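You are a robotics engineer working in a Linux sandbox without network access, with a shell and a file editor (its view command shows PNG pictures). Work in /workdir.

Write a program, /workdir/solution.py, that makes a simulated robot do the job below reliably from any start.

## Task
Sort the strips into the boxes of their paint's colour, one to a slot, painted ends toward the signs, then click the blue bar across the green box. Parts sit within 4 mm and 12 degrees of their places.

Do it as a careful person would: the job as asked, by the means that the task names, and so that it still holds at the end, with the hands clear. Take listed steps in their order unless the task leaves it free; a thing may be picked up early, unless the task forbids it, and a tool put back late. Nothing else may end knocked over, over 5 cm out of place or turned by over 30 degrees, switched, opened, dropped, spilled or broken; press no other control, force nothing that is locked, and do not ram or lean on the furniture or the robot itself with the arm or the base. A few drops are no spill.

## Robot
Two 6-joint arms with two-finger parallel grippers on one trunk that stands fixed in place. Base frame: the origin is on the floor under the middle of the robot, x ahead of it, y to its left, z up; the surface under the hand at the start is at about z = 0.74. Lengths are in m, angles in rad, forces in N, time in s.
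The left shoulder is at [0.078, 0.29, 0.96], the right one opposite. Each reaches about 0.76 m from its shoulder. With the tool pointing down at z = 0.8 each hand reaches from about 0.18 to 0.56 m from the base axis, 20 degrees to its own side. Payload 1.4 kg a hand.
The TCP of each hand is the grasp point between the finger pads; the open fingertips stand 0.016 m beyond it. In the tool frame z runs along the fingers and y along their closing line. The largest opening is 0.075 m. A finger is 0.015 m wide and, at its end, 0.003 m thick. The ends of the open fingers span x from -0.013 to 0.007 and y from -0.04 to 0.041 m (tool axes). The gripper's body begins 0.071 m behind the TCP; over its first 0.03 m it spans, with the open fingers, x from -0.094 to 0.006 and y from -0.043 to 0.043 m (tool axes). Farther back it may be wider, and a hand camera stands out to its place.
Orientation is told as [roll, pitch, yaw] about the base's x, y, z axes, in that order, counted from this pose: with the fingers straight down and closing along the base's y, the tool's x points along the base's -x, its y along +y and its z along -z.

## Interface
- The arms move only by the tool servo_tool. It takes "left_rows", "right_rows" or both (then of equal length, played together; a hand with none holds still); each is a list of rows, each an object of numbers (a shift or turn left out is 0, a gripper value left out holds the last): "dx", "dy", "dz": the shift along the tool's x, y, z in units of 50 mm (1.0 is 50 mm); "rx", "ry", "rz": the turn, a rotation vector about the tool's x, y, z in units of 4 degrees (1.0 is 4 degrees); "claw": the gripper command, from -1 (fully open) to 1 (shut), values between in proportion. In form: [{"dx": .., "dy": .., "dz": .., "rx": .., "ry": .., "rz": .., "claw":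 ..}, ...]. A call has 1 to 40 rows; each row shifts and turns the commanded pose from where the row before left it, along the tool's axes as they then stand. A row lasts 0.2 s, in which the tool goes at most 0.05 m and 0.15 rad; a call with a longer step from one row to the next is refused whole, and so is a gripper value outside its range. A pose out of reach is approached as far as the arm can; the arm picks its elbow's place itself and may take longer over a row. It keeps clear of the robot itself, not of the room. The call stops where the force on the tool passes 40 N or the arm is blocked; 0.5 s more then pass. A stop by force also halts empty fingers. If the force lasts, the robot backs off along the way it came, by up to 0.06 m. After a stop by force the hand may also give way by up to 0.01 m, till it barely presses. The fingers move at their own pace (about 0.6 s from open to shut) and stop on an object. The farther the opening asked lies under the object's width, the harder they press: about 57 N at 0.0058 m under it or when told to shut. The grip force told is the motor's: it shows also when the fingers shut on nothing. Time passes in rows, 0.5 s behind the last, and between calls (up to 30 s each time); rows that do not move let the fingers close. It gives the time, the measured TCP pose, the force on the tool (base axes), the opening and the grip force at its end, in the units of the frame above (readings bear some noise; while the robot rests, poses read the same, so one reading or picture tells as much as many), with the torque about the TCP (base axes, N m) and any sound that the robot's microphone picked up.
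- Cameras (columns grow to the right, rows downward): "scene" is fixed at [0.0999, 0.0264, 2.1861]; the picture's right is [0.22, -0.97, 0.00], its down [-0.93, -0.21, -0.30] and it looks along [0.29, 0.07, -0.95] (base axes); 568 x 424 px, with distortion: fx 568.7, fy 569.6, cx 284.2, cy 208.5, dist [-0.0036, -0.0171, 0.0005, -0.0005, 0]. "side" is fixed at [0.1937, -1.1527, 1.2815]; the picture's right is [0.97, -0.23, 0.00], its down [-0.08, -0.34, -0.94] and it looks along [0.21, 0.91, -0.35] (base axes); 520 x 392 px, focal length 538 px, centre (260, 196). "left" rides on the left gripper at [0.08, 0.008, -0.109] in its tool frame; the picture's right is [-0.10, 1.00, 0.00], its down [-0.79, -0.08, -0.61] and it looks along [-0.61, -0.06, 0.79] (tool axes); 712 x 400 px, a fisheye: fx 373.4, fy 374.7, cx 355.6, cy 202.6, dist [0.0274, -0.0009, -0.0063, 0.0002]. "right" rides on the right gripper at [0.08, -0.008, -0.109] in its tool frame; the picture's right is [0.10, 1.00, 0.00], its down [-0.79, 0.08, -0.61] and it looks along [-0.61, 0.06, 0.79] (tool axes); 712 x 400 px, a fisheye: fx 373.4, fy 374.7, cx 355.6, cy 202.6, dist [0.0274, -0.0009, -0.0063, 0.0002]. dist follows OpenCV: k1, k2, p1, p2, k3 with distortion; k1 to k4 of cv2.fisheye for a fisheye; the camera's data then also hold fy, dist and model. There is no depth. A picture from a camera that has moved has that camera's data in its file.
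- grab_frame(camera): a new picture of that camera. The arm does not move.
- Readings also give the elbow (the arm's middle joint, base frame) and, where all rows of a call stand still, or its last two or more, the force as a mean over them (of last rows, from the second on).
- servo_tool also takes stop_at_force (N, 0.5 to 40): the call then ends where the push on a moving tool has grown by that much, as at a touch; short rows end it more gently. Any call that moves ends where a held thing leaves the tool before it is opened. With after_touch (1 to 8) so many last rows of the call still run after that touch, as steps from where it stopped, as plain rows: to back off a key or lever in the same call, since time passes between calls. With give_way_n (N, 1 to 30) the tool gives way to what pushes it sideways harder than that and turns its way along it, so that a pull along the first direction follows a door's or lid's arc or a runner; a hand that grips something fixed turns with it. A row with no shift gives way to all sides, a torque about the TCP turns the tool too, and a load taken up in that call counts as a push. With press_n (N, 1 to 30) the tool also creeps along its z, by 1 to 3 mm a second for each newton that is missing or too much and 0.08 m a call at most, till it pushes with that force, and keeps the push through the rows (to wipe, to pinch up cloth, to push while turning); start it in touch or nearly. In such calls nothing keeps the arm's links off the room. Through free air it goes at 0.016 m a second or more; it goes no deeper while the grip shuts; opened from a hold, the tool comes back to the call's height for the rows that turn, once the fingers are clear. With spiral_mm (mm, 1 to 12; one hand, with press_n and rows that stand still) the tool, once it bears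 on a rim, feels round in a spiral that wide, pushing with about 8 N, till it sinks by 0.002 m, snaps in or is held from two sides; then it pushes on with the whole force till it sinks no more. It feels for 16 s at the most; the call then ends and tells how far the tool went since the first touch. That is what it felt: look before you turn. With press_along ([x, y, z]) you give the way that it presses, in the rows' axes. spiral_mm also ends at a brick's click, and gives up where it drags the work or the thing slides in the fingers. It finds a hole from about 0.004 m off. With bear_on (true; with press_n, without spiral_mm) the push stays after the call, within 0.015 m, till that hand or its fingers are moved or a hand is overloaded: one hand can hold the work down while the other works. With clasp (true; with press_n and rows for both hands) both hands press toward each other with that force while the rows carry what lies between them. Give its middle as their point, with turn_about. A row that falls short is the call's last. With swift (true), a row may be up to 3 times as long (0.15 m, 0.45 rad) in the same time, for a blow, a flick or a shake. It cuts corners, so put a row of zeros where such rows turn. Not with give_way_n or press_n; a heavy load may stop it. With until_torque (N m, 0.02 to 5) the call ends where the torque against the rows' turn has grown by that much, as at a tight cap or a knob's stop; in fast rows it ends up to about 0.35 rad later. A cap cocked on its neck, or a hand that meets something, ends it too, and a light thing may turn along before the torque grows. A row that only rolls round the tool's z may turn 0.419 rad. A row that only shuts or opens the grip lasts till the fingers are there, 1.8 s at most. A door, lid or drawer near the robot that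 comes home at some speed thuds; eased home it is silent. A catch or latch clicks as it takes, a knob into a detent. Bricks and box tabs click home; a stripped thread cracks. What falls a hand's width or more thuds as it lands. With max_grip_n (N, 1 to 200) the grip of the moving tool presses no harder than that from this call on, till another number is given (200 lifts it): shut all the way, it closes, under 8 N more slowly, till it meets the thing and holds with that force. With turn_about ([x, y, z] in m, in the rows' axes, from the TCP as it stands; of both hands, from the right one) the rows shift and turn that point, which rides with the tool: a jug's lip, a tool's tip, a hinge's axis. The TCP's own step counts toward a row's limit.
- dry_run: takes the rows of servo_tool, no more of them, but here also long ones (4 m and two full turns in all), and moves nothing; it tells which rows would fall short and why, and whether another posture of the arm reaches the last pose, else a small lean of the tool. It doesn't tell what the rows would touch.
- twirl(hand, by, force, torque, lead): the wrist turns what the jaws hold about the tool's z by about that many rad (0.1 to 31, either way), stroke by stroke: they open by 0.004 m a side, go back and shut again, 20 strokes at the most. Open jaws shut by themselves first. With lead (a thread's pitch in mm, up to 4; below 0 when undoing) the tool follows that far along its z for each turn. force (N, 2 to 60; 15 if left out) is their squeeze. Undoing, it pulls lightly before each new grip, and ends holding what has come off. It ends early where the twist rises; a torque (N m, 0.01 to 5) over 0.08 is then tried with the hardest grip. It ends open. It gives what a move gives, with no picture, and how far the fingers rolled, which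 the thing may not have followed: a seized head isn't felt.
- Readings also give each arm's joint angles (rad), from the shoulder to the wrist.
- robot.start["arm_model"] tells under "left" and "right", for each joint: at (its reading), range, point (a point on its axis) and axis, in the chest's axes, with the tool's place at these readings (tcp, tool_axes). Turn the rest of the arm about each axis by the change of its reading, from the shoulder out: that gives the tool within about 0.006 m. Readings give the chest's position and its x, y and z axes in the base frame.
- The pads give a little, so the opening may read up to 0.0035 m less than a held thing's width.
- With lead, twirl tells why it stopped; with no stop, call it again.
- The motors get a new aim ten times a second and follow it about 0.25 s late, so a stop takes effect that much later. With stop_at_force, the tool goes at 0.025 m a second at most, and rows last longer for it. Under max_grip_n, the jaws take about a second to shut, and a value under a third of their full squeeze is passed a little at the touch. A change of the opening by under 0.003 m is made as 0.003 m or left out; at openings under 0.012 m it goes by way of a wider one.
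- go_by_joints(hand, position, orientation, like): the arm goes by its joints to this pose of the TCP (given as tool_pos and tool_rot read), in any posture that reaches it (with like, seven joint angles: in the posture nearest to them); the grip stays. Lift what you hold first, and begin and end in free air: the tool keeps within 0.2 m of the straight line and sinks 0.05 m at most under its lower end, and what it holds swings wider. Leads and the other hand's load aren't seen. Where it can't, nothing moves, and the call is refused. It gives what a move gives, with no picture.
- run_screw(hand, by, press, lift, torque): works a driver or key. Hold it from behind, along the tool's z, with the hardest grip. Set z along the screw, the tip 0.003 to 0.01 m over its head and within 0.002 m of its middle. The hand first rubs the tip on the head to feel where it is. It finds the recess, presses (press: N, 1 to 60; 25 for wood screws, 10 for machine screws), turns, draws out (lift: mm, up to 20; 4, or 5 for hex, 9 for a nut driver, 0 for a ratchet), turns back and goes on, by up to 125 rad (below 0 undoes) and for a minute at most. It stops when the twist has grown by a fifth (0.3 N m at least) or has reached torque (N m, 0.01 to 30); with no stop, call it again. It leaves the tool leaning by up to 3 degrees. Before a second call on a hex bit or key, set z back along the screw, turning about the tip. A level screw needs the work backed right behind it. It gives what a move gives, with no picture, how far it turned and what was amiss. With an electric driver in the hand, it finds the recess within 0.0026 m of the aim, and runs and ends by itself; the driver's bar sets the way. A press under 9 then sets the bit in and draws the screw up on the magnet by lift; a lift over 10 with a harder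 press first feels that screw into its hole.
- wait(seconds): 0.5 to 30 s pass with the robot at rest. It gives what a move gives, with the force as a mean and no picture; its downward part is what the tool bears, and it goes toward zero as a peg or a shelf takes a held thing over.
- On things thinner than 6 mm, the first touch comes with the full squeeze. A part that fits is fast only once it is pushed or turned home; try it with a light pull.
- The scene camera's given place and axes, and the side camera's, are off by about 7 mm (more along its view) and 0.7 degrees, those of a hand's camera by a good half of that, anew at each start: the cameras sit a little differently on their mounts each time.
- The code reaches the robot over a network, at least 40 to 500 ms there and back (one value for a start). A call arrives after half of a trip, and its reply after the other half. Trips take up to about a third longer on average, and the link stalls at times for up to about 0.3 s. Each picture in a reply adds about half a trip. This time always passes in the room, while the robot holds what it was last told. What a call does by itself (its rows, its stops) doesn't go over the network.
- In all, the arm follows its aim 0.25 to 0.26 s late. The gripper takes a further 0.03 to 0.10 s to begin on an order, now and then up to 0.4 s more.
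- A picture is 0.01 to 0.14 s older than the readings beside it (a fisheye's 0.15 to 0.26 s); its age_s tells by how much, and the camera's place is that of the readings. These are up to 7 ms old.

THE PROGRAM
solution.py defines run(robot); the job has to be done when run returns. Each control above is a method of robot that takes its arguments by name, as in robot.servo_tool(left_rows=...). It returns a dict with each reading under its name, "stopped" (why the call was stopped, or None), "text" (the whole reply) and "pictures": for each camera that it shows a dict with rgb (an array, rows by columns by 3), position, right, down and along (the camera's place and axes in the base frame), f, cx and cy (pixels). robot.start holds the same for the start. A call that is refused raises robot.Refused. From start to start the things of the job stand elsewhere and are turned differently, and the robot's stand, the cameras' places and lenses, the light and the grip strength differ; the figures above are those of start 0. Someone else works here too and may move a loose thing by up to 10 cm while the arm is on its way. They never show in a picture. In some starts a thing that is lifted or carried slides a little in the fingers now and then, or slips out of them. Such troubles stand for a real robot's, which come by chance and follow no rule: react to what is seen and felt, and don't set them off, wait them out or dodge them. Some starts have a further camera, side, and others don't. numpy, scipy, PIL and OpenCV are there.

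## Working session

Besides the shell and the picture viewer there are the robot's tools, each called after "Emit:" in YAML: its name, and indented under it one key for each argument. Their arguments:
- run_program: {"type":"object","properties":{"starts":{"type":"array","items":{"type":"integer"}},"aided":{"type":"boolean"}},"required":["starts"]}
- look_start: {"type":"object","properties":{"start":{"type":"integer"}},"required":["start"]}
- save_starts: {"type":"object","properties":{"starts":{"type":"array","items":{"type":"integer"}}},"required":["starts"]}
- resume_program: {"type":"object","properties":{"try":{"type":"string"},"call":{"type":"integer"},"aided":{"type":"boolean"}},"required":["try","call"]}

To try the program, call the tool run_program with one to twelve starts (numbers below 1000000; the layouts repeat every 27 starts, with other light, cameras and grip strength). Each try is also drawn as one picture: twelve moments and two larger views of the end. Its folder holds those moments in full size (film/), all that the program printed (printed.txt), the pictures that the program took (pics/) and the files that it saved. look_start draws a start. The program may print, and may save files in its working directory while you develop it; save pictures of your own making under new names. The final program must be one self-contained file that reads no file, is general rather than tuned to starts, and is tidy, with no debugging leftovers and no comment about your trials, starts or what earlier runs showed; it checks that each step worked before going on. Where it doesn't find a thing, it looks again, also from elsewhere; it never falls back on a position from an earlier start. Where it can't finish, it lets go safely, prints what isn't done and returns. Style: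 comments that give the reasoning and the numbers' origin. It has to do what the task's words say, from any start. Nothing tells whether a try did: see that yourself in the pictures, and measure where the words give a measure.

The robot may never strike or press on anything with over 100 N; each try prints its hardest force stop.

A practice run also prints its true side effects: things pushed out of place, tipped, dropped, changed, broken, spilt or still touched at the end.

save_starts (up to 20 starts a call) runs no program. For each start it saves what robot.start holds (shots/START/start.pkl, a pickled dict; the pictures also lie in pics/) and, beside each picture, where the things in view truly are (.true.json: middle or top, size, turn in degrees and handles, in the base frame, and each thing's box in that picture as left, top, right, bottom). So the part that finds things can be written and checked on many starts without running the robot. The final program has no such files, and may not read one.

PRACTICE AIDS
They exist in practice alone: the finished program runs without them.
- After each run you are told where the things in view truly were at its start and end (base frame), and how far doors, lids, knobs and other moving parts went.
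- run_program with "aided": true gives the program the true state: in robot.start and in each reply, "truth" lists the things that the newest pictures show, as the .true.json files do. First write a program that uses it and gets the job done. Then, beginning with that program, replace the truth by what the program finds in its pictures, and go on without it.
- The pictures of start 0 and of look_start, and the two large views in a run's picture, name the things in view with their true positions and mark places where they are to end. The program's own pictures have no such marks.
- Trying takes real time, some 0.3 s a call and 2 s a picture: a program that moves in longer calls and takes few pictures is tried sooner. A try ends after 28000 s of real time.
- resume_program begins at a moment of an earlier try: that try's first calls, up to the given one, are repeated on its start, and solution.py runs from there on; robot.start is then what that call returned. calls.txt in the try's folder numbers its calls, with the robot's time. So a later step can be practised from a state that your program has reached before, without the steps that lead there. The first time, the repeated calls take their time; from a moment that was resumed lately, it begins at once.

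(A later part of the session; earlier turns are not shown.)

```bash
cd /workdir; sed -n 1,470p solution.py
```

```text
"""Sort the strips into the boxes of their colour, then click the blue bar across the green box.

1. Find the boxes and both racks, and read each strip's colour and which way it faces.
2. Move the strips one by one.  One that faces the wrong way, or whose slot the other arm reaches
   better, is stood on the table and taken anew.
3. Bring the bar within reach, lay it into the green box's notches and press it until it snaps.

The arms' readings are off by millimetres and degrees, and a slot leaves 2 mm of play.  So every
fine move is steered by the hand's own camera: the edges of a known shape (fingers, rack, boxes,
strip, bar) are fitted to the picture, which gives that thing's pose relative to the fingers.  The
share of its edges that are found there tells whether the fit is right.

Poses are 4 x 4 matrices in metres.  Shapes are given in millimetres, as measured in hand-camera
pictures.  In a thing's frame z is up, and x runs along the bar or the strips (toward the signs).
"""
from contextlib import suppress
from copy import copy
from itertools import product

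import cv2
import numpy as np
from scipy.ndimage import gaussian_filter1d
from scipy.optimize import least_squares
from scipy.spatial.transform import Rotation

MM = 0.001
DEG = np.pi / 180
TABLE = 0.74  # from the robot's description


class Trouble(Exception):
    """A step did not work out."""


# ---------------------------------------------------------------------------------- geometry

def pose(rotation=np.eye(3), position=(0, 0, 0)):
    result = np.eye(4)
    result[:3, :3], result[:3, 3] = rotation, position
    return result


def shift(x=0.0, y=0.0, z=0.0):
    return pose(position=(x, y, z))


def turn(roll=0.0, pitch=0.0, yaw=0.0):
    return pose(Rotation.from_euler("xyz", [roll, pitch, yaw]).as_matrix())


NO_TURN, HALF_TURN = turn(), turn(yaw=np.pi)
BASE = pose()


def raised(frame, height):
    return shift(z=height) @ frame


def inverse(frame):
    return pose(frame[:3, :3].T, -frame[:3, :3].T @ frame[:3, 3])


def carry(frame, points):
    """Points given in a frame, told in the frame that it is given in."""
    return np.asarray(points) @ frame[:3, :3].T + frame[:3, 3]


def from_step(step):
    """A pose from six numbers: a shift and a rotation vector."""
    return pose(Rotation.from_rotvec(step[3:]).as_matrix(), step[:3])


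def to_step(frame):
    return np.r_[frame[:3, 3], Rotation.from_matrix(frame[:3, :3]).as_rotvec()]


def levelled(frame, height):
    """A level pose at this height, with the frame's place and heading on the floor plan."""
    return shift(*frame[:2, 3], height) @ turn(yaw=np.arctan2(frame[1, 0], frame[0, 0]))


def between(start, end, length, angle):
    """Poses on the straight way from start (left out) to end, in steps of at most this size."""
    step = to_step(inverse(start) @ end)
    count = int(max(np.linalg.norm(step[:3]) / length, np.linalg.norm(step[3:]) / angle)) + 1
    return [start @ from_step(step * (i + 1) / count) for i in range(count)]


# ---------------------------------------------------------------------------------- kinematics

DOWN = pose(np.diag([-1.0, 1.0, -1.0]))  # the tool with its fingers straight down
# Link lengths and joint ranges are those of robot.start["arm_model"].  The joints are counted here
# as: swing, shoulder, elbow (0 is straight), wrist pitch, wrist side and wrist roll.
SHOULDER = np.array([0.06, 0.30, 0.96])  # on the left arm's upright axis
SHOULDER_OUT, UPPER_ARM, FOREARM, WRIST = 0.020, 0.264, 0.2523, 0.0737
WRIST_TO_TCP = np.array([0.0434, 0.0, 0.1665])
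# The ranges are cut by 0.04 rad, and the elbow stays bent by 0.2 rad, which costs 3 mm of reach.
LOWEST = np.array([-2.5, -1.49, 0.20, -1.25, -1.49, -2.02])
HIGHEST = np.array([2.5, 2.02, 2.77, 1.73, 1.49, 2.02])


def joints_for(tool, side, least_bend=0.0):
    """The joint angles for a tool pose, or a stack of poses, and the reach to spare.

    side is 1 for the left arm and -1 for the right one.
    """
    rows = np.moveaxis(tool[..., :3, :], -2, 0)
    wrist = [row @ [*-WRIST_TO_TCP, 1] - at for row, at in zip(rows, SHOULDER * [1, side, 1])]
    swing = np.arctan2(wrist[1], wrist[0])
    # The parts of the tool's three axes that point outward, across and up.
    x, y, upward = (np.moveaxis(row, -1, 0) for row in rows)
    outward, across = x * np.cos(swing) + y * np.sin(swing), y * np.cos(swing) - x * np.sin(swing)
    pitch = np.arctan2(-outward[2], -upward[2])
    # Upper arm and forearm make a triangle in the upright plane.
    out = np.hypot(wrist[0], wrist[1]) + WRIST * np.sin(pitch) - SHOULDER_OUT
    up = wrist[2] + WRIST * np.cos(pitch)
    span = np.hypot(out, up)
    elbow = np.arccos(np.clip((span ** 2 - UPPER_ARM ** 2 - FOREARM ** 2)
                              / (2 * UPPER_ARM * FOREARM), -1, np.cos(least_bend)))
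    shoulder = np.arctan2(out, up) - np.arctan2(FOREARM * np.sin(elbow),
                                                UPPER_ARM + FOREARM * np.cos(elbow))
    behind = upward[2] * outward - outward[2] * upward
    angles = [swing, shoulder, elbow, np.pi + pitch - shoulder - elbow,
              np.arcsin(np.clip(across[2], -1, 1)), np.arctan2(behind[1], behind[0])]
    return np.stack(angles, -1), UPPER_ARM + FOREARM - span


def tool_for(angles, side):
    """The tool's pose at these joint angles."""
    swing, shoulder, elbow, wrist, lean, roll = angles
    pitch = shoulder + elbow + wrist - np.pi
    links = np.array([UPPER_ARM, FOREARM, -WRIST])
    slopes = [shoulder, shoulder + elbow, pitch]
    return (shift(*SHOULDER * [1, side, 1]) @ turn(yaw=swing)
            @ shift(SHOULDER_OUT + links @ np.sin(slopes), 0, links @ np.cos(slopes))
            @ turn(lean, pitch) @ turn(yaw=roll) @ DOWN @ shift(*WRIST_TO_TCP))


def tilted(tilt):
    """The tool with its fingers leaning ahead by this angle."""
    return turn(pitch=-tilt) @ DOWN


# ---------------------------------------------------------------------------------- pictures

# Hue (degrees) and saturation of each material, with room for the cameras' differences.
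HUES = {"yellow": (38, 68, 0.55, 1), "green": (95, 165, 0.30, 1), "red": (-20, 9, 0.55, 1),
        "brown": (2, 32, 0.22, 0.65), "blue": (214, 240, 0.2, 1)}


class View:
    """A picture, its lens and the camera's pose."""

    def __init__(self, picture, camera=None):
        self.rgb = picture["rgb"]
        self.image = cv2.GaussianBlur(self.rgb.astype(np.float32), (0, 0), 0.5)  # against grain
        self.focal = np.array([picture["f"], picture.get("fy", picture["f"])])
        self.centre = np.array([picture["cx"], picture["cy"]])
        self.dist = np.array(picture.get("dist", [0.0] * 5))
        self.fisheye = picture.get("model") == "fisheye"
        if camera is None:
            axes = np.array([picture["right"], picture["down"], picture["along"]]).T
            camera = pose(Rotation.from_matrix(axes).as_matrix(), picture["position"])
        self.camera = camera
        self.blind = np.zeros(self.rgb.shape[:2], bool)  # where the hand itself is in the way
        self.screens = []  # the poses and blocks of other things that may be in the way

    def project(self, points):
        """Pixels of points in the camera's frame, by OpenCV's lens models."""
        flat, depth, k = points[..., :2], points[..., 2:], self.dist
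        if self.fisheye:
            radius = np.linalg.norm(flat, axis=-1, keepdims=True) + 1e-12
            angle = np.arctan2(radius, depth)
            flat = flat / radius * angle * np.polyval([*k[::-1], 1], angle ** 2)
        else:
            flat = flat / np.maximum(depth, 1e-3)
            # Capped, or the polynomial would fold points far outside back into the picture.
            square = np.minimum((flat ** 2).sum(-1, keepdims=True), 1.5)
            flat = flat * np.polyval([k[4], k[1], k[0], 1], square)
        return flat * self.focal + self.centre

    def pixels(self, frame, points):
        return self.project(carry(inverse(self.camera) @ frame, points))

    def shows(self, frame, points):
        """Which of the points lie in the picture and not behind the hand or a screen."""
        pixels = np.round(self.pixels(frame, points)).astype(int)
        limit = np.array(self.blind.shape[::-1]) - 4
        inside = ((pixels > 3) & (pixels < limit)).all(-1)
        ahead = carry(inverse(self.camera) @ frame, points)[..., 2] > 0.02
        pixels = np.clip(pixels, 0, limit)
        shown = inside & ahead & ~self.blind[pixels[..., 1], pixels[..., 0]]
        for screen, blocks in self.screens:
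            shown &= ~self.hides(screen, blocks, carry(inverse(screen) @ frame, points))
        return shown

    def hides(self, frame, blocks, points):
        """Which points lie behind the blocks (pairs of corners).  Both are given in this frame."""
        points = points[..., None, :]
        sight = (inverse(frame) @ self.camera)[:3, 3] - points + 1e-9
        low, high = (blocks[:, 0] - points) / sight, (blocks[:, 1] - points) / sight
        enter, leave = np.minimum(low, high).max(-1), np.maximum(low, high).min(-1)
        return ((enter < leave) & (leave > 0) & (enter < 1)).any(-1)

    def balanced(self):
        """The image without the colour cast that its greys show."""
        top = self.image.max(2)
        grey = (top - self.image.min(2) < 0.25 * top) & (top > 30) & (top < 200)
        cast = np.median(self.image[grey], 0) if grey.any() else np.ones(3)
        return (self.image * cast.mean() / cast).astype(np.float32)

    def colours(self):
        """Masks of the job's colours, and of thin things that are lighter than their ground."""
        hue, rich, light = cv2.split(cv2.cvtColor(self.balanced() / 255, cv2.COLOR_RGB2HSV))
        hue = (hue + 60) % 360 - 60
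        masks = {name: (hue > h0) & (hue < h1) & (rich > r0) & (rich <= r1) & (light > 0.07)
                 for name, (h0, h1, r0, r1) in HUES.items()}
        masks["light"] = self.image.max(2) > 1.2 * cv2.medianBlur(self.rgb.max(2), 21) + 6
        return {name: mask.astype(np.float32) for name, mask in masks.items()}

    def only_blue(self):
        """This view with all else blacked out, so that the bar's shadow makes no edge."""
        image, view = self.balanced(), copy(self)
        blueness = (image[..., 2] - image[..., :2].max(2)) / (image[..., 2] + 20)
        view.image = image * np.clip((blueness - 0.07) / 0.13, 0, 1)[..., None]
        return view

    def without_blue(self):
        """This view, blind to what the bar covers."""
        view = copy(self)
        view.blind = self.blind | (cv2.dilate(self.only_blue().image.max(2), np.ones((5, 5))) > 10)
        return view


def sample(image, pixels):
    """The image's values at a two-dimensional array of pixels."""
    pixels = pixels.astype(np.float32)
    return cv2.remap(image, pixels[..., 0], pixels[..., 1], cv2.INTER_LINEAR,
                     borderMode=cv2.BORDER_REPLICATE)  # or the border would show as an edge


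def spot(view, patches, height, yaws, area):
    """Find a level pattern of coloured patches: its pose, good to a centimetre, and its score.

    The picture is laid onto the floor plan of the area (x from, x to, y from, y to) in 3 mm cells.
    A patch is (colour, half length, y from, y to); the 20 mm around it count against it.
    """
    cell = 3
    x, y = np.mgrid[area[0]:area[1]:cell * MM, area[2]:area[3]:cell * MM]
    ground = np.stack([x, y, np.full_like(x, TABLE + height * MM)], -1)
    pixels, shown = view.pixels(BASE, ground), view.shows(BASE, ground)
    colours = view.colours()
    maps = [sample(colours[patch[0]], pixels) * shown for patch in patches]
    size = max(np.hypot(length, max(-y0, y1)) for _, length, y0, y1 in patches) // cell + 10
    u, v = np.mgrid[-size:size + 1, -size:size + 1] * cell
    best = (None, -np.inf)
    for yaw in yaws:
        along, aside = u * np.cos(yaw) + v * np.sin(yaw), v * np.cos(yaw) - u * np.sin(yaw)
        score = 0
        for ground_map, (_, length, y0, y1) in zip(maps, patches):
            outside = np.maximum.reduce([abs(along) - length, y0 - aside, aside - y1]) / cell
            patch, around = np.clip(0.5 - outside, 0, 1), np.clip(7 - outside, 0, 1)
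            kernel = (2 * patch - around) / patch.sum() / len(patches)
            score = score + cv2.filter2D(ground_map, -1, kernel, borderType=cv2.BORDER_CONSTANT)
        peak = np.unravel_index(np.argmax(score), score.shape)
        if score[peak] > best[1]:
            best = (shift(x[peak], y[peak], TABLE) @ turn(yaw=yaw), score[peak])
    return best


# ---------------------------------------------------------------------------------- edge fitting

class Shape:
    """Sample points along a thing's straight edges, and the blocks that can hide them."""

    def __init__(self):
        # A row holds a point, the edge's direction, the side that is lighter, and a weight.
        self.rows = np.zeros((0, 10))
        self.blocks = np.zeros((0, 2, 3))

    def edge(self, start, end, lighter=(0, 0, 0), weight=1.0, spacing=4.0):
        """Its points keep 0.8 mm off the corners, where two edges blur into each other."""
        start, way = np.array(start, float), np.subtract(end, start)
        length = np.linalg.norm(way)
        count = max(1, round(length / spacing))
        parts = 0.5 + ((np.arange(count) + 0.5) / count - 0.5) * max(0.5, 1 - 1.6 / length)
        rest = np.tile([*way / length, *lighter, weight], (count, 1))
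        self.rows = np.r_[self.rows, np.c_[(start + parts[:, None] * way) * MM, rest]]

    def face(self, x0, x1, y0, y1, z, sides="xXyY", lighter=1, **style):
        """Edges of a level face, which is lit from above; lighter=-1 if it is a hole in one.

        sides names those that count: x for the one at x0, X for the one at x1, and so on.
        """
        for side, start, end, inward in (("x", (x0, y0, z), (x0, y1, z), (lighter, 0, 0)),
                                         ("X", (x1, y0, z), (x1, y1, z), (-lighter, 0, 0)),
                                         ("y", (x0, y0, z), (x1, y0, z), (0, lighter, 0)),
                                         ("Y", (x0, y1, z), (x1, y1, z), (0, -lighter, 0))):
            if side in sides:
                self.edge(start, end, inward, **style)

    def block(self, x0, x1, y0, y1, z0, z1):
        """It is shrunk a little, so that it doesn't hide its own edges."""
        corners = np.array([[x0, y0, z0], [x1, y1, z1]]) + [[0.3], [-0.3]]
        self.blocks = np.r_[self.blocks, corners[None] * MM]

    def seen(self, view, frame):
        """The rows that the view can show with the thing at this pose."""
        rows = self.rows[view.shows(frame, self.rows[:, :3])]
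        return rows[~view.hides(frame, self.blocks, rows[:, :3])]


class Crossings:
    """The picture's edge strength on short lines across each visible sample point of a shape.

    The lines go reach pixels to either side, in steps of half a pixel.
    """

    def __init__(self, view, shape, frame, reach):
        rows = shape.seen(view, frame)
        if len(rows) < 8:  # too little in view: a weightless stand-in keeps the sums defined
            rows = shape.rows[:8] * np.r_[np.ones(9), 0]
        self.view, self.points, self.weight = view, rows[:, :3], rows[:, 9]
        self.pixels = view.pixels(frame, self.points)
        along = view.pixels(frame, self.points + 1e-4 * rows[:, 3:6]) - self.pixels
        along /= np.linalg.norm(along, axis=1, keepdims=True) + 1e-12
        self.normal = along[:, ::-1] * [-1, 1]
        lighter = np.sign(self.across(frame, self.points + 1e-4 * rows[:, 6:9]))
        steps = np.arange(-reach - 1, reach + 1.01, 0.5)
        line = self.pixels[:, None] + steps[:, None] * self.normal[:, None]
        colour = sum(sample(view.image, line + k * along[:, None]) for k in (-1.2, 0, 1.2)) / 3
        light, white = colour.max(2), colour.min(2)
        slope = np.linalg.norm(colour[:, 4:] - colour[:, :-4], axis=2) / 2
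        # Bare metal counts as lighter than paint if it is clearly whiter.
        wrong_way = (((light[:, 4:] - light[:, :-4]) * lighter[:, None] < 0)
                     & ((white[:, 4:] - white[:, :-4]) * lighter[:, None] < 12))
        self.steps = steps[2:-2]
        # Taken relative to the brightness there, so that edges in shade count as much.
        self.slope = np.where(wrong_way, 0.25, 1) * slope / (light.mean(1, keepdims=True) + 30)
        middle = self.slope[:, 1:-1]
        is_peak = (middle >= self.slope[:, :-2]) & (middle > self.slope[:, 2:])
        self.peaks = np.pad(middle * is_peak, ((0, 0), (1, 1)))

    def across(self, frame, points):
        """How far along their lines these points show, in pixels."""
        return ((self.view.pixels(frame, points) - self.pixels) * self.normal).sum(1)

    def gains(self, frame):
        """How far each point moves across its edge for a small step of the thing."""
        now = self.across(frame, self.points)
        gain = np.stack([(self.across(frame, self.points + 1e-5 * axis) - now) / 1e-5
                         for axis in np.eye(3)], 1)
        return np.c_[gain, np.cross(self.points, gain)]

    def nearest(self):
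        """For each point the offset of the best edge near it, and how much to trust that."""
        nearness = np.exp(-(self.steps / self.steps[-1]) ** 2)
        k = np.argmax(np.sqrt(self.peaks) * nearness, 1).clip(1, len(self.steps) - 2)
        i = np.arange(len(k))
        # The top of the parabola through three steps.
        before, at, after = (self.slope[i, k + j] for j in (-1, 0, 1))
        fraction = np.clip((before - after) / np.minimum(before - 2 * at + after, -1e-9), -1, 1)
        return self.steps[k] + fraction / 4, self.weight * clearness(self.peaks[i, k])

    def share(self, within=1.0):
        """The share of the points that have an edge within so many pixels."""
        offset, trust = self.nearest()
        return trust[abs(offset) < within].sum() / (self.weight.sum() + 1e-9)


def clearness(slope):
    """0 for the slope that grain gives, 1 for a plain edge."""
    return np.clip((slope - 0.015) / 0.05, 0, 1)


FIXED = 0.01  # the doubt, in mm or degrees, for what a fit is not to change


def spread(position, angle):
    """Six doubts from one or three in mm and one or three in degrees."""
    return np.r_[np.ones(3) * position * MM, np.ones(3) * angle * DEG]


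def fit(view, shape, guess, doubt):
    """The thing's pose near a guess, and the share of its edges that are found there.

    doubt holds how far the guess may be off, along and about the thing's axes.  Many poses within
    it climb toward the picture's edges, ever less blurred; the best one is then refined.
    """
    reach = 30
    cut = Crossings(view, shape, guess, reach)
    gains, stiffness = cut.gains(guess), np.diag(1 / doubt ** 2)
    pull = gains @ np.linalg.inv(gains.T * cut.weight @ gains + stiffness)
    steps = np.random.default_rng(0).normal(size=(150, 6)) * doubt
    steps[0] = 0

    def at(table):
        columns = np.round(2 * (steps @ gains.T + reach)).astype(int).clip(0, 4 * reach)
        return table[np.arange(len(gains)), columns] * cut.weight

    for blur in (3, 2, 1.2):
        smeared = gaussian_filter1d(clearness(cut.peaks), 2 * blur, axis=1, mode="constant")
        merit = np.log(5 * blur * smeared + 0.25)  # 0.25 bounds the cost of an edge not found
        uphill = np.gradient(merit, 0.5, axis=1) * blur ** 2
        for _ in range(8):
            steps = steps + 2 * at(uphill) @ pull
    best = np.argmax(at(merit).sum(1) - ((steps / doubt) ** 2).sum(1) / 2)
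    return refine(view, shape, guess @ from_step(steps[best]), guess, doubt)


def refine(view, shape, frame, guess, doubt, reaches=(5, 3, 2, 2)):
    """As fit, from a pose that is a few pixels off: least squares that discount stray edges."""
    stiffness = np.diag(0.3 / doubt ** 2)  # an edge is good to about half a pixel
    for reach in reaches:
        cut = Crossings(view, shape, frame, reach)
        offset, trust = cut.nearest()
        for _ in range(3):
            miss, gains = cut.across(frame, cut.points) - offset, cut.gains(frame)
            weighted = gains.T * trust / (1 + (4 * miss / reach) ** 2)
            strain = stiffness @ to_step(inverse(guess) @ frame)
            frame = frame @ from_step(-np.linalg.solve(weighted @ gains + stiffness,
                                                       weighted @ miss + strain))
    return frame, Crossings(view, shape, frame, 2).share()


def best_of(results):
    return max(results, key=lambda result: result[1])


def best_in_row(view, shape, result, slots=(-1, 1)):
    """Combs repeat with every slot, so a fit has to beat its neighbours."""
    return best_of([result] + [fit(view, shape, result[0] @ shift(y=count * PITCH * MM),
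                                   spread(3, 1)) for count in slots])


def search(view, shape, guess, enough):
    """As fit, for a guess that is centimetres and degrees off.  Ends at a share that is enough."""
    image = cv2.GaussianBlur(view.image, (0, 0), 1.4)
    dx, dy = cv2.Sobel(image, -1, 1, 0) / 8, cv2.Sobel(image, -1, 0, 1) / 8
    edges = np.stack([np.linalg.norm(dx * np.cos(a) + dy * np.sin(a), axis=2)
                      for a in np.arange(8) * np.pi / 8]) / (image.max(2) + 30)
    edges = np.minimum(edges, 0.06)  # all plain edges count alike
    edges -= 0.7 * edges.mean(0)  # clutter has edges in every direction
    best = (guess, 0)
    for x, y in product((0, -24, 24), (0, -24, 24)):
        found = best_of(sweep(view, shape, guess @ shift(x * MM, y * MM), edges, twist)
                        for twist in (-0.08, -0.04, 0, 0.04, 0.08))
        best = best_of([best, best_in_row(view, shape, found, (-2, -1, 1, 2))])
        if best[1] > enough:
            break
    return best


def sweep(view, shape, guess, edges, twist):
    """Turn the shape about the camera, and fit it where it meets the most edges.

    60 pixels each way are 9 degrees, half as much again as a hand's reading may be off.  edges
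    holds the picture's edge strength for eight directions.
    """
    cut = Crossings(view, shape, guess, 1)
    points, normal = carry(inverse(view.camera) @ guess, cut.points[::3]), cut.normal[::3]
    way = np.round(np.arctan2(normal[:, 1], normal[:, 0]) * 8 / np.pi).astype(int) % 8
    swings = np.mgrid[-60:61:3, -60:61:3].reshape(2, -1).T / view.focal[0]
    turns = Rotation.from_rotvec(np.c_[swings, np.full(len(swings), twist)]).as_matrix()
    pixels = view.project(points @ turns.transpose(0, 2, 1)).round().astype(int)
    pixels = pixels.clip(0, np.array(view.blind.shape[::-1]) - 1)
    best = np.argmax(edges[way, pixels[..., 1], pixels[..., 0]] @ cut.weight[::3])
    turned = view.camera @ pose(turns[best]) @ inverse(view.camera) @ guess
    return fit(view, shape, turned, spread(7, 1.5))
```

```bash
cd /workdir; sed -n 470,1002p solution.py
```

```text
# ---------------------------------------------------------------------------------- the hand

# Corners of the finger at +y, counted from its inner face: the tip's edge, the inner face's back
# and front edges, the outer outline, and points that close its shadow in the picture.
FINGER = np.array([[5.6, 0, 16.5], [6.0, 2.1, 16.6], [-6.1, -0.4, 12.7], [-42.6, 1.6, -29.6],
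                   [7.0, -0.3, 9.0], [7.8, 3.4, -57.9], [7.2, 3.0, 13.2], [7.4, 7.5, -12.7],
                   [7.6, 25.0, -55.0], [7.8, 24.8, -64.1], [7, 25, -90], [7, 0, -90],
                   [-50, 0, -60], [-2, 0, 17]])
TIP = FINGER[0] * MM  # the lowest corner of a finger that leans ahead
# Balls (x, y, z, radius) that enclose that finger, and the gripper's rail, the wrist and the
# camera.  Measured in side-camera pictures.
FINGER_BALLS = np.array([(4, 0, 13, 3), (3, 0.5, 2, 5), (2, 1.5, -10, 6), (1, 3.5, -20, 7),
                         (0, 7, -31, 8), (0, 12, -42, 8), (0, 16, -55, 9), (-20, 3.5, -20, 7),
                         (-18, 9, -36, 8), (-35, 9, -35, 8), (-22, 16, -55, 9), (-45, 16, -55, 9),
                         (-65, 17, -62, 10), (-85, 17, -62, 10)]) * MM
PALM_BALLS = np.array([(x, y, -78, 9) for x in (0, -22, -44, -65, -86) for y in (-35, 35)]
                      + [(-43, 0, -120, 30), (-43, 0, -166, 36), (45, 0, -118, 12),
                         (88, 0, -120, 22)]) * MM


def hand_balls(tool, opening=35 * MM):
    """The centres and radii of the hand's balls, for a tool pose or a stack of them."""
    finger = FINGER_BALLS + [0, opening / 2, 0, 0]
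    balls = np.r_[finger, finger * [1, -1, 1, 1], PALM_BALLS]
    centres = balls[:, :3] @ np.swapaxes(tool[..., :3, :3], -1, -2) + tool[..., None, :3, 3]
    return centres, balls[:, 3]


def finger_corners(opening):
    return [(FINGER + [0, opening / MM / 2, 0]) * [1, side, 1] for side in (1, -1)]


def finger_shape(opening):
    """The tips weigh most: it is they that have to be placed."""
    shape = Shape()
    for corner in finger_corners(opening):
        for start, end, weight, spacing in ((0, 1, 3, 0.5), (2, 3, 1, 2), (4, 5, 0.3, 2),
                                            (6, 7, 1, 1), (7, 8, 1, 1), (8, 9, 0.5, 1)):
            shape.edge(corner[start], corner[end], weight=weight, spacing=spacing)
    return shape


def finger_shadow(view, tool, opening):
    """The pixels that the fingers and the gripper's rail cover, with 3 to spare."""
    mask = np.zeros(view.blind.shape, np.uint8)
    for corners in finger_corners(opening):
        pixels = view.pixels(tool, corners * MM).round().astype(np.int32)
        for part in ([0, 1, 2, 3, 4, 5, 6, 7, 13], [3, 5, 7, 8, 9, 10, 11, 12]):
            cv2.fillConvexPoly(mask, cv2.convexHull(pixels[part]), 1)
    mask[int(view.pixels(tool, [7 * MM, 0, -60 * MM])[1]):] = 1
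    return cv2.dilate(mask, np.ones((7, 7))) > 0


def hold(back, depth, tilt, roll=0.0):
    """The tool in a long thing's frame: the fingertips are so far before and below its middle."""
    return turn(roll) @ shift(-back, 0, -depth) @ tilted(tilt) @ shift(*-TIP)


def withdrawn(thing, grip, by):
    """The tool drawn back from its grip, across the thing and along the fingers' faces."""
    way = np.cross([1, 0, 0], grip[:3, 1])
    return thing @ shift(*by * way * np.sign(way[2])) @ grip


# ---------------------------------------------------------------------------------- the things

HALF_STRIP, STRIP_MIDDLE, STRIP_SIDE = 86, 6, 1.1  # half its length, height and thickness
BORDER = 41  # the paint begins this far from a strip's middle
PITCH, COMB = 22, 56  # from slot to slot, and from the middle to each of the two combs
COMBS = np.array([[-COMB, 0, 0], [COMB, 0, 0]]) * MM
RACK_SLOTS = (3.5 - np.arange(8)) * PITCH
RACK_SEAT = 26  # height of a strip's middle in a rack
BOXES = {"yellow": (163, 4), "green": (0, 8), "red": (-163, 4)}  # y of the middle, slots
BOX_SLOTS = {colour: y + ((count - 1) / 2 - np.arange(count)) * PITCH
             for colour, (y, count) in BOXES.items()}
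BOX_FOOT = 5.5  # the boxes' frame lies this far above the table, in their mounting plate
BOX_SEAT, RIM, NOTCH, SIGN = 21, 35, 27.3, 60  # heights in that frame
HALF_BAR, BAR_SIDE, BEAM = 102.2, 11, 8  # half the length, width and height of the bar's beam
BAR_MIDDLE, BAR_SEAT = 16, 36.3  # height of the beam's middle on its legs, and in the notches
BAR_HEIGHTS = {0: BAR_MIDDLE, 90: BAR_SIDE, -90: BAR_SIDE, 180: BEAM}  # that height when tipped
BAR_ENDS = np.array([[-HALF_BAR, 0, 0], [HALF_BAR, 0, 0]]) * MM
BAR_LINE = np.linspace(*BAR_ENDS, 9)

# How the things look from above, for spot.
BOX_PATCHES = [(colour, 90, y - count * PITCH / 2 - 10, y + count * PITCH / 2 + 10)
               for colour, (y, count) in BOXES.items()]
RACK_PATCHES = [("brown", 80, -90, 90)]
STRIP_PATCHES, FLAT_PATCHES = [("light", HALF_STRIP, -3, 3)], [("light", HALF_STRIP, -7, 7)]
BAR_PATCHES = [("blue", 102, -14, 14)]  # its top and one side
ANY_YAW = np.arange(0, 180, 2) * DEG

# What the hand has to keep clear of, as blocks between two corners.  The signs count as thick, or
# they would slip through between the balls that stand for the hand.
BOX_BULK = np.array([[(-104, -221, -99), (104, 221, 2)], [(-91, -218, -99), (91, 218, RIM)]]
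                    + [[(70, y - 43, -99), (93, y + 43, SIGN)] for y, _ in BOXES.values()]) * MM
RACK_BULK = np.array([[(-95, -93, -99), (60, 93, 9)], [(-87, -92, -99), (87, 92, 32)]]) * MM
BOARD_BULK = np.array([[(0, -212, -99), (300, 212, 80)], [(45, -212, -99), (300, 212, 262)]]) * MM
BODY_BULK = np.array([[(-200, -500, 0), (175, 500, 860)]]) * MM  # as dry_run tells it


def clearance(frame, bulk, points):
    """How far each point lies outside a thing's blocks."""
    points = carry(inverse(frame), points)[..., None, :]
    outside = np.maximum(bulk[:, 0] - points, points - bulk[:, 1])
    return (np.linalg.norm(outside.clip(0), axis=-1) + outside.max(-1).clip(None, 0)).min(-1)


def add_combs(shape, slots, y0, y1, foot, top, mouth):
    """Two combs, 8 mm thick.  mouth is half a slot's width at the top."""
    for x in (-COMB, COMB):
        shape.block(x - 4, x + 4, y0, y1, 0, top - 4)
        shape.edge((x - 4, y0, foot), (x - 4, y1, foot), (-1, 0, 0), weight=0.4)
        for start, end in zip(np.r_[slots + mouth, y0], np.r_[y1, slots - mouth]):
            shape.face(x - 4, x + 4, start, end, top, "xX")
            shape.face(x - 4, x + 4, start, end, top, "yY", spacing=3)


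def add_strip(shape, y, z):
    """A strip on edge.  Only its top shows well: the sides mirror what is around them."""
    outline = (-HALF_STRIP, HALF_STRIP, y - STRIP_SIDE, y + STRIP_SIDE)
    shape.face(*outline, z + STRIP_MIDDLE, "yY")
    shape.block(*outline, z - STRIP_MIDDLE, z + STRIP_MIDDLE)


def strip_shape(ends=False):
    """One strip; if asked, with its ends and the border of its paint, which lies toward +x."""
    shape = Shape()
    add_strip(shape, 0, 0)
    if ends:
        side, top = STRIP_SIDE, STRIP_MIDDLE
        shape.face(-HALF_STRIP, HALF_STRIP, -side, side, top, "xX", weight=3, spacing=0.5)
        shape.edge((BORDER, -side, top), (BORDER, side, top), weight=3, spacing=0.5)
    return shape


def flat_shape():
    """A strip that lies flat, in the frame that it would have standing there."""
    shape = Shape()
    outline = (-HALF_STRIP, HALF_STRIP, -STRIP_MIDDLE, STRIP_MIDDLE, 2 * STRIP_SIDE - STRIP_MIDDLE)
    shape.face(*outline, "yY", 0)
    shape.face(*outline, "xX", 0, spacing=1)
    return shape


def rack_shape(filled):
    """A rack with strips in these slots."""
    shape = Shape()
    shape.face(-94.7, 60, -92.2, 92.2, 8.6, "xyY", lighter=0)
    add_combs(shape, RACK_SLOTS, -91, 91, 8.6, 29.3, 3.45)
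    for y in filled:
        add_strip(shape, y, RACK_SEAT)
    return shape


def boxes_shape(filled=()):
    """The three boxes on their plate, with strips in these slots.  Faint edges weigh less."""
    shape = Shape()
    inner, outer, plate, floor, half_sign = 88, 90.4, 2, 4.4, 42.25
    for colour, (y, count) in BOXES.items():
        near, far = count * PITCH / 2 + 7, count * PITCH / 2 + 10.2
        shape.face(-outer, outer, y - far, y + far, RIM, "xX")
        shape.face(-inner, inner, y - near, y + near, RIM, "xX", lighter=-1)
        walls = [(-inner, inner, RIM)]
        if colour == "green":
            walls = [(-inner, -12, RIM), (-10.5, 10.5, NOTCH), (12, inner, RIM)]
        for x0, x1, top in walls:
            for y0, y1 in ((y - far, y - near), (y + near, y + far)):
                shape.face(x0, x1, y0, y1, top, "yY")
                shape.block(x0, x1, y0, y1, 0, top)
        for x0, x1, top in ((-outer, -inner, RIM), (inner, outer, RIM), (-outer, outer, floor)):
            shape.block(x0, x1, y - far, y + far, 0, top)
        shape.face(-outer, outer, y - far, y + far, plate, lighter=0, weight=0.5)
        shape.face(-inner, inner, y - near, y + near, floor, weight=0.3)
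        add_combs(shape, BOX_SLOTS[colour], y - near, y + near, floor, 24, 3.15)
        sign = [(outer, y + side * half_sign, z)
                for side, z in ((1, RIM), (1, SIGN), (-1, SIGN), (-1, RIM))]
        for start, end in zip(sign, sign[1:]):
            shape.edge(start, end, weight=0.3)
        shape.block(outer, outer + 2, y - half_sign, y + half_sign, RIM, SIGN)
    shape.face(-104, 104, -220.8, 220.8, plate, weight=0.5)
    for y in filled:
        add_strip(shape, y, BOX_SEAT)
    return shape


def board_shape():
    """The instruction board's white face, which leans back from its foot by 30 degrees."""
    shape = Shape()
    corners = [(0, -211.3, 0), (0, 211.3, 0), (149, 211.3, 262), (149, -211.3, 262)]
    for start, end in zip(corners, corners[1:] + corners[:1]):
        shape.edge(start, end, np.mean(corners, 0) - start, spacing=8)
    return shape


def lying(tipped):
    """The pose of a bar that is tipped over by so many degrees, told from where it would stand."""
    return shift(z=(BAR_HEIGHTS[tipped] - BAR_MIDDLE) * MM) @ turn(tipped * DEG)


def bar_shape(tipped=0):
    """The bar, tipped over by so many degrees, in the frame that it would have standing there.
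    The ends weigh most: they alone tell where it lies lengthwise."""
    shape = Shape()
    for z, sides, weight, spacing in ((BEAM, "xX", 1, 1.5), (BEAM, "yY", 0.3, 4),
                                      (-BEAM, "yY", 0.15, 4), (-BAR_MIDDLE, "xX", 0.5, 2)):
        shape.face(-HALF_BAR, HALF_BAR, -BAR_SIDE, BAR_SIDE, z, sides, 0, weight=weight,
                   spacing=spacing)
    shape.block(-HALF_BAR, HALF_BAR, -BAR_SIDE, BAR_SIDE, -BEAM, BEAM)
    for x in (-HALF_BAR, HALF_BAR):  # its legs, which are 2.5 mm thick
        inner = x - np.sign(x) * 2.5
        shape.block(*sorted((x, inner)), -BAR_SIDE, BAR_SIDE, -BAR_MIDDLE, BEAM)
        for y in (-BAR_SIDE, BAR_SIDE):
            shape.edge((x, y, -BAR_MIDDLE), (x, y, BEAM), weight=0.5, spacing=3)
        if tipped:  # only then their inner faces show
            for z in (-BEAM, -BAR_MIDDLE):
                shape.edge((inner, -BAR_SIDE, z), (inner, BAR_SIDE, z), spacing=1.5)
    shape.rows[:, :3] = carry(lying(tipped), shape.rows[:, :3])
    shape.rows[:, 3:6] = carry(turn(tipped * DEG), shape.rows[:, 3:6])
    shape.blocks = np.sort(carry(lying(tipped), shape.blocks), axis=1)
    return shape


def see_bar(view, guess, doubt, tipped=0):
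    """As fit, first with all but the bar blacked out.  That blurs its outline by a pixel, which
    is 5 mm in range, so the picture itself has the last word."""
    shape = bar_shape(tipped)
    bar, blue_share = fit(view.only_blue(), shape, guess, doubt)
    bar, share = refine(view, shape, bar, guess, doubt, (3, 2, 2))
    return bar, min(blue_share, share)


def paint_seen(view, rack):
    """For each slot, colour and end (far, near): how many points of that paint show."""
    colours = view.colours()
    points = np.array([[(end * x, y, RACK_SEAT + STRIP_MIDDLE)
                        for x in range(BORDER + 7, HALF_STRIP - 4, 3)]
                       for y in RACK_SLOTS for end in (1, -1)]) * MM
    pixels, shown = view.pixels(rack, points), view.shows(rack, points)
    return np.stack([(sample(colours[colour], pixels) * shown).sum(1).reshape(-1, 2)
                     for colour in BOXES], 1)


def paint_named(votes):
    """A slot's colour, and whether its painted end points ahead."""
    colour, end = np.unravel_index(np.argmax(votes), votes.shape)
    return list(BOXES)[colour], end == 0


def lengthwise(view, strip, within=60):
    """Slide a lone strip's pose along its line to where its top shows bare metal and paint.

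    Returns that pose and the turn (none or half) that points its x toward the paint.  The top is
    the lightest point across the line.  Its saturation is 0.1 where bare and 0.35 where painted.
    """
    x, y = np.mgrid[-HALF_STRIP - within:HALF_STRIP + within, -8:8.1:0.5]
    points = np.dstack([x, y, np.full_like(x, STRIP_MIDDLE)]) * MM
    colour = sample(view.balanced(), view.pixels(strip, points))
    light = colour.max(2)
    top = colour[np.arange(len(x)), np.argmax(light * (abs(y) <= 1.5), 1)]
    paint = np.ptp(top, axis=1) > 0.2 * top.max(1) + 8
    bare = (top.max(1) > 1.4 * np.median(light, 1) + 10) & ~paint
    shown = view.shows(strip, points.mean(1))
    painted = np.arange(-HALF_STRIP, HALF_STRIP) >= BORDER
    scores = np.array([np.correlate((2 * bare - 1) * shown, ~part)
                       + np.correlate((2 * paint - 1) * shown, part)
                       for part in (painted, painted[::-1])])
    slides = np.arange(-within, within + 1)
    way, k = np.unravel_index(np.argmax(scores - abs(slides) / 50), scores.shape)
    # Points that agree less those that don't: a strip gives over 0.8 of all that show.
    if scores[way, k] <= 0.65 * shown[k:k + len(painted)].sum():
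        raise Trouble("a strip does not stand where it was")
    return strip @ shift(slides[k] * MM), (NO_TURN, HALF_TURN)[way]


def near_end(view, strip, within=4.5):
    """How far along the strip its bare end shows from where it should; 0 if it doesn't show.

    The end face mirrors its surroundings.  If they are dark or coloured, the whiteness rises at
    its upper edge; else it rises at the lower one, which counts less, for a rim may hide it.
    Where no end is, grain and reflections give rises of about 0.1 a millimetre.
    """
    offsets, rise = np.arange(-within, within, 0.1), 0
    for z, weight in ((STRIP_MIDDLE, 1), (-STRIP_MIDDLE, 0.6)):
        points = np.stack(np.broadcast_arrays(offsets - HALF_STRIP, [[-0.4], [0], [0.4]], z), -1)
        white = sample(view.image, view.pixels(strip, points * MM)).mean(0).min(1)
        rise += 10 * weight * gaussian_filter1d(np.log(white + 30), 3, order=1).clip(0)
    return offsets[np.argmax(rise)] * MM if rise.max() > 0.18 else 0.0


# ---------------------------------------------------------------------------------- the arms

# In rad, to either side: how far a link trails its motor's reading (the gears' play), and how far
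# the aim has to lead before the link follows (that play and the friction's dead band).  Measured
# by moving each joint to and fro, and comparing aim, reading and the hand camera's picture.
PLAY = np.array([2.4, 1.4, 0.9, 1.1, 1.3, 0.7]) / 1000
LEAD = PLAY + np.array([1.2, 4.5, 4.0, 8.0, 8.5, 8.5]) / 1000
STIFFNESS = np.array([400, 400, 280, 14, 14, 14])  # N m per rad, from readings under load
ROW_UNITS = np.repeat([0.05, 4 * DEG], 3)  # of servo_tool, which takes 40 rows of 0.2 s at most
STRETCHED = 0.75  # the elbow's bend 35 mm short of full stretch
WIDE_OPEN = 75 * MM
CLEAR = TABLE + 78 * MM  # 12 mm above the signs
ELBOW_ROOM = 110 * MM  # the camera meets the upper arm at 75 mm from the shoulder's upright axis


class Arm:
    """One arm and its camera.  Poses given to it and by it are true ones, not readings."""

    def __init__(self, robot, name):
        self.robot, self.name = robot, name
        self.side = 1 if name == "left" else -1
        self.offsets = np.zeros(6)  # true joint angles less the read ones
        self.droop = np.zeros(6)  # how far the joints rest short of their aim, friction apart
        self.lead = np.zeros(6)  # how far the aim now leads for the friction's sake
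        self.angles = np.zeros(6)  # the read ones, with the play taken out
        self.snaps = 0  # how many it has heard
        self.read(robot.start)
        self.aim = self.reading
        self.mount = inverse(self.reading) @ View(robot.start["pictures"][name]).camera
        self.held = None  # the pose of what it holds, in the tool's frame
        self.farthest = np.inf  # the x beyond which that might meet the instruction board

    def listen(self, reply):
        self.snaps += "snap" in str(reply.get("heard"))
        return reply

    def read(self, reply):
        self.reading = (shift(*reply[self.name + "_tool_pos"])
                        @ turn(*reply[self.name + "_tool_rot"]) @ DOWN)
        motors = joints_for(self.reading, self.side)[0]
        self.angles = np.clip(self.angles, motors - PLAY, motors + PLAY)
        self.opening = reply[self.name + "_opening"]
        self.force = np.array(reply[self.name + "_force"])

    @property
    def tool(self):
        return tool_for(self.angles + self.offsets, self.side)

    def angles_for(self, tool):
        """The readings that give this pose.  One out of reach gets the arm at full stretch."""
        return joints_for(tool, self.side, LOWEST[2] + self.offsets[2] + 0.01)[0] - self.offsets

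    def from_shoulder(self, frame):
        """The place of a pose, or a stack of them, on the floor plan, counted from the shoulder."""
        return frame[..., :2, 3] - SHOULDER[:2] * [1, self.side]

    def facing(self, frame):
        """A level pose at this one's place, with its x pointing away from the shoulder."""
        x, y = self.from_shoulder(frame)
        return shift(*frame[:3, 3]) @ turn(yaw=np.arctan2(y, x))

    def ease(self, tool):
        """How far the pose lies within the joints' ranges, in rad.

        1 mm counts as 0.01 rad: of reach beyond a reserve of 8 mm, or of the camera's room.
        """
        angles, spare = joints_for(tool, self.side)
        angles = angles - self.offsets
        camera_out = np.linalg.norm(self.from_shoulder(tool @ self.mount), axis=-1)
        spare = np.minimum(spare - 8 * MM, camera_out - ELBOW_ROOM + 20 * MM)
        return np.minimum(10 * spare, np.minimum(angles - LOWEST, HIGHEST - angles).min(-1))

    def lowest(self, tool):
        """The height of the lowest point of the hand and of what it holds.  The bar's bulk stands
        for a strip's as well."""
        centres, radii = hand_balls(tool)
        low = (centres[:, 2] - radii).min()
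        if self.held is None:
            return low
        return min(low, carry(tool @ self.held, BAR_ENDS)[:, 2].min() - BAR_MIDDLE * MM)

    def miss(self, goal, points, frame=BASE):
        """How far points of the tool lie from where they would at goal, along the frame's axes."""
        return (carry(self.tool, points) - carry(goal, points)) @ frame[:3, :3]

    # ------------------------------------------------------------------------------ seeing

    def look(self):
        picture = self.listen(self.robot.grab_frame(camera=self.name))["pictures"][self.name]
        view = View(picture, self.tool @ self.mount)
        view.blind = finger_shadow(view, self.tool, self.opening)
        return view

    def find_mount(self, view):
        """The camera sits 4 mm and 0.4 degrees askew on the hand: the open fingers in its picture
        tell how.  Mends the view too, and says whether they were found."""
        view.blind[:] = False
        fingers, share = fit(view, finger_shape(self.opening), self.tool, spread(4, 0.4))
        if share < 0.7:
            return False
        self.mount = inverse(fingers) @ view.camera
        view.camera = self.tool @ self.mount
        view.blind = finger_shadow(view, self.tool, self.opening)
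        return True

    # ------------------------------------------------------------------------------ moving

    def play(self, aims, opening=None):
        """Send a run of joint aims, and check that the robot went through with them."""
        rows = []
        for angles in aims:
            # Kept within the ranges, so that the robot's aim stays the one reckoned here.
            aim = tool_for(np.clip(angles, LOWEST, HIGHEST), self.side)
            for goal in between(self.aim, aim, 0.048, 0.14):  # just under a row's limits
                step = to_step(inverse(self.aim) @ goal) / ROW_UNITS
                rows.append(dict(zip(("dx", "dy", "dz", "rx", "ry", "rz"), step.tolist())))
                self.aim = goal
        if opening is not None:
            rows[0]["claw"] = float(1 - 2 * opening / WIDE_OPEN)
        for first in range(0, len(rows), 40):
            reply = self.robot.servo_tool(**{self.name + "_rows": rows[first:first + 40]})
            self.read(self.listen(reply))
            short = "out of reach" in reply["text"]
            if short:  # a stop moves the robot's aim to the reading, and this does the same
                with suppress(self.robot.Refused):
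                    self.robot.go_by_joints(hand=self.name, position=reply[self.name + "_tool_pos"],
                                            orientation=reply[self.name + "_tool_rot"],
                                            like=reply[self.name + "_joint angles"])
            stopped = short or reply["stopped"]
            if stopped:
                self.aim, self.lead, self.droop = self.reading, np.zeros(6), np.zeros(6)
            # Shut on a strip the fingers read 1 mm, on nothing 0.
            if self.held is not None and self.opening < 0.5 * MM:
                self.held = None
                raise Trouble(f"the {self.name} hand has lost what it held")
            if stopped:
                raise Trouble(f"the {self.name} arm was stopped")

    def follow(self, path, opening=None, rest=2, free=True, bearing=0):
        """Go through these poses, one a row, and rest for so many rows.

        The aim leads by the friction.  What a hand in free air still lacks then is droop; a third
        of it is learnt each time, since stick and slip blur any single reading.
        """
        aims, angles = [], self.angles
        for tool in path:
            wanted = np.clip(self.angles_for(tool), LOWEST, HIGHEST)
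            self.lead = np.clip(self.lead + 4 * (wanted - angles), -LEAD, LEAD)
            angles = wanted
            aims.append(angles + self.lead + self.droop + bearing)
        self.play(aims + aims[-1:] * rest, opening)
        if free and rest:
            self.droop = np.clip(self.droop + 0.35 * (angles - self.angles), -0.03, 0.03)

    def move(self, *tools, speed=0.2, before=(), **options):
        """Go through the poses before, then straight to each tool pose at this speed in m/s."""
        path = [self.tool, *before]
        for goal in tools:
            # The arm follows 0.25 s late: a row's pause lets it reach each corner.
            path += between(path[-1], goal, speed / 5, min(0.12, 0.8 * speed)) + [goal]
        self.follow(path[1:-1], **options)

    def cleared(self, tool):
        """The pose moved clear of the upper arm, the instruction board and the signs."""
        out = self.from_shoulder(tool @ self.mount)
        out *= max(0, ELBOW_ROOM / np.linalg.norm(out) - 1)
        if self.held is not None:
            out[0] -= max(0, carry(tool @ self.held, BAR_ENDS)[:, 0].max() - self.farthest)
        return shift(*out, max(0, CLEAR - self.lowest(tool))) @ tool

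    def travel(self, goal, **options):
        """A long way.  It is made joint by joint, so that the wrist turns the way round that its
        range allows.  That tilts and swings the hand, so each pose on the way is cleared."""
        start, end = self.cleared(self.tool), self.cleared(goal)
        first, last = self.angles_for(start), self.angles_for(end)
        count = int(max(*abs(last - first) / 0.1, np.linalg.norm((end - start)[:3, 3]) / 0.035)) + 1
        way = [self.cleared(tool_for(angles + self.offsets, self.side))
               for angles in np.linspace(first, last, count + 1)]
        self.move(goal, before=between(self.tool, start, 0.03, 0.1) + way + way[-1:], **options)

    def approach(self, goal):
        """A short, straight way.  Near full stretch the joints turn far for it, and one move would
        end 8 mm aside; in steps of 4 mm the droop is learnt before the end."""
        if self.angles_for(goal)[2] < STRETCHED:
            for tool in between(self.tool, goal, 4 * MM, 0.1)[:-1]:
                self.move(tool, rest=1)
        self.move(goal, speed=0.05)

    def settle(self, goal, points, within, frame=BASE, tries=6):
        """Move until the points are this near their goals.  Stick and slip take a few tries."""
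        for _ in range(tries):
            if (abs(self.miss(goal, points, frame)) <= within).all():
                break
            self.move(goal, speed=0.04, rest=1)

    def lift(self):
        """Draw what it holds gently out of its seat."""
        self.move(raised(self.tool, 15 * MM), speed=0.05, rest=0)

    def rise(self, speed=0.2):
        """Go straight up, clear of the signs."""
        if self.lowest(self.tool) < CLEAR - 5 * MM:
            self.move(raised(self.tool, CLEAR - self.lowest(self.tool)), speed=speed, rest=0)

    def press(self, force, depth=14 * MM, way=(0, 0, -1), step=1.5 * MM):
        """Push the aim on until the hand is borne with this force, or a snap sounds.  Says whether
        one of them came.  The arm yields 1 mm to about 3 N, so a step adds only a few newtons."""
        start, snaps = self.tool, self.snaps
        for gone in np.arange(step, depth, step):
            self.follow([shift(*np.multiply(way, gone)) @ start], rest=1, free=False)
            if self.force[2] > force or self.snaps > snaps:
                return True
        return False

    def bearing(self, force):
        """How far the joints' aims must lead for the fingertip to bear down with this force.
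        Aiming lower instead would bend the soft wrist, and tilt the hand."""
        heights = [carry(tool_for(self.angles + change, self.side), TIP)[2]
                   for change in np.r_[np.zeros((1, 6)), 1e-4 * np.eye(6)]]
        return force * (heights[0] - np.array(heights[1:])) / 1e-4 / STIFFNESS

    def relax(self):
        """Stop pushing: aim at where the arm is."""
        self.lead = np.zeros(6)
        self.play([self.angles + self.droop] * 2)

    def touch_down(self, force, depth=14 * MM):
        """Feel for the table and ease off: fingertips that bear on it jam when they move."""
        if not self.press(force, depth):
            raise Trouble("the table is not felt")
        self.relax()

    def grip(self, opening, rest=2):
        """Hold still while the fingers move, which takes 0.6 s for their whole way."""
        rows = 4 if abs(opening - self.opening) > 20 * MM else rest
        self.play([joints_for(self.aim, self.side)[0]] * rows, opening)

    def shut_on(self, thing):
        """Take hold of a thing that has this pose.  The fingers centre it."""
        self.held = inverse(self.tool) @ thing
        self.held[1, 3] = 0
        self.grip(0)
```

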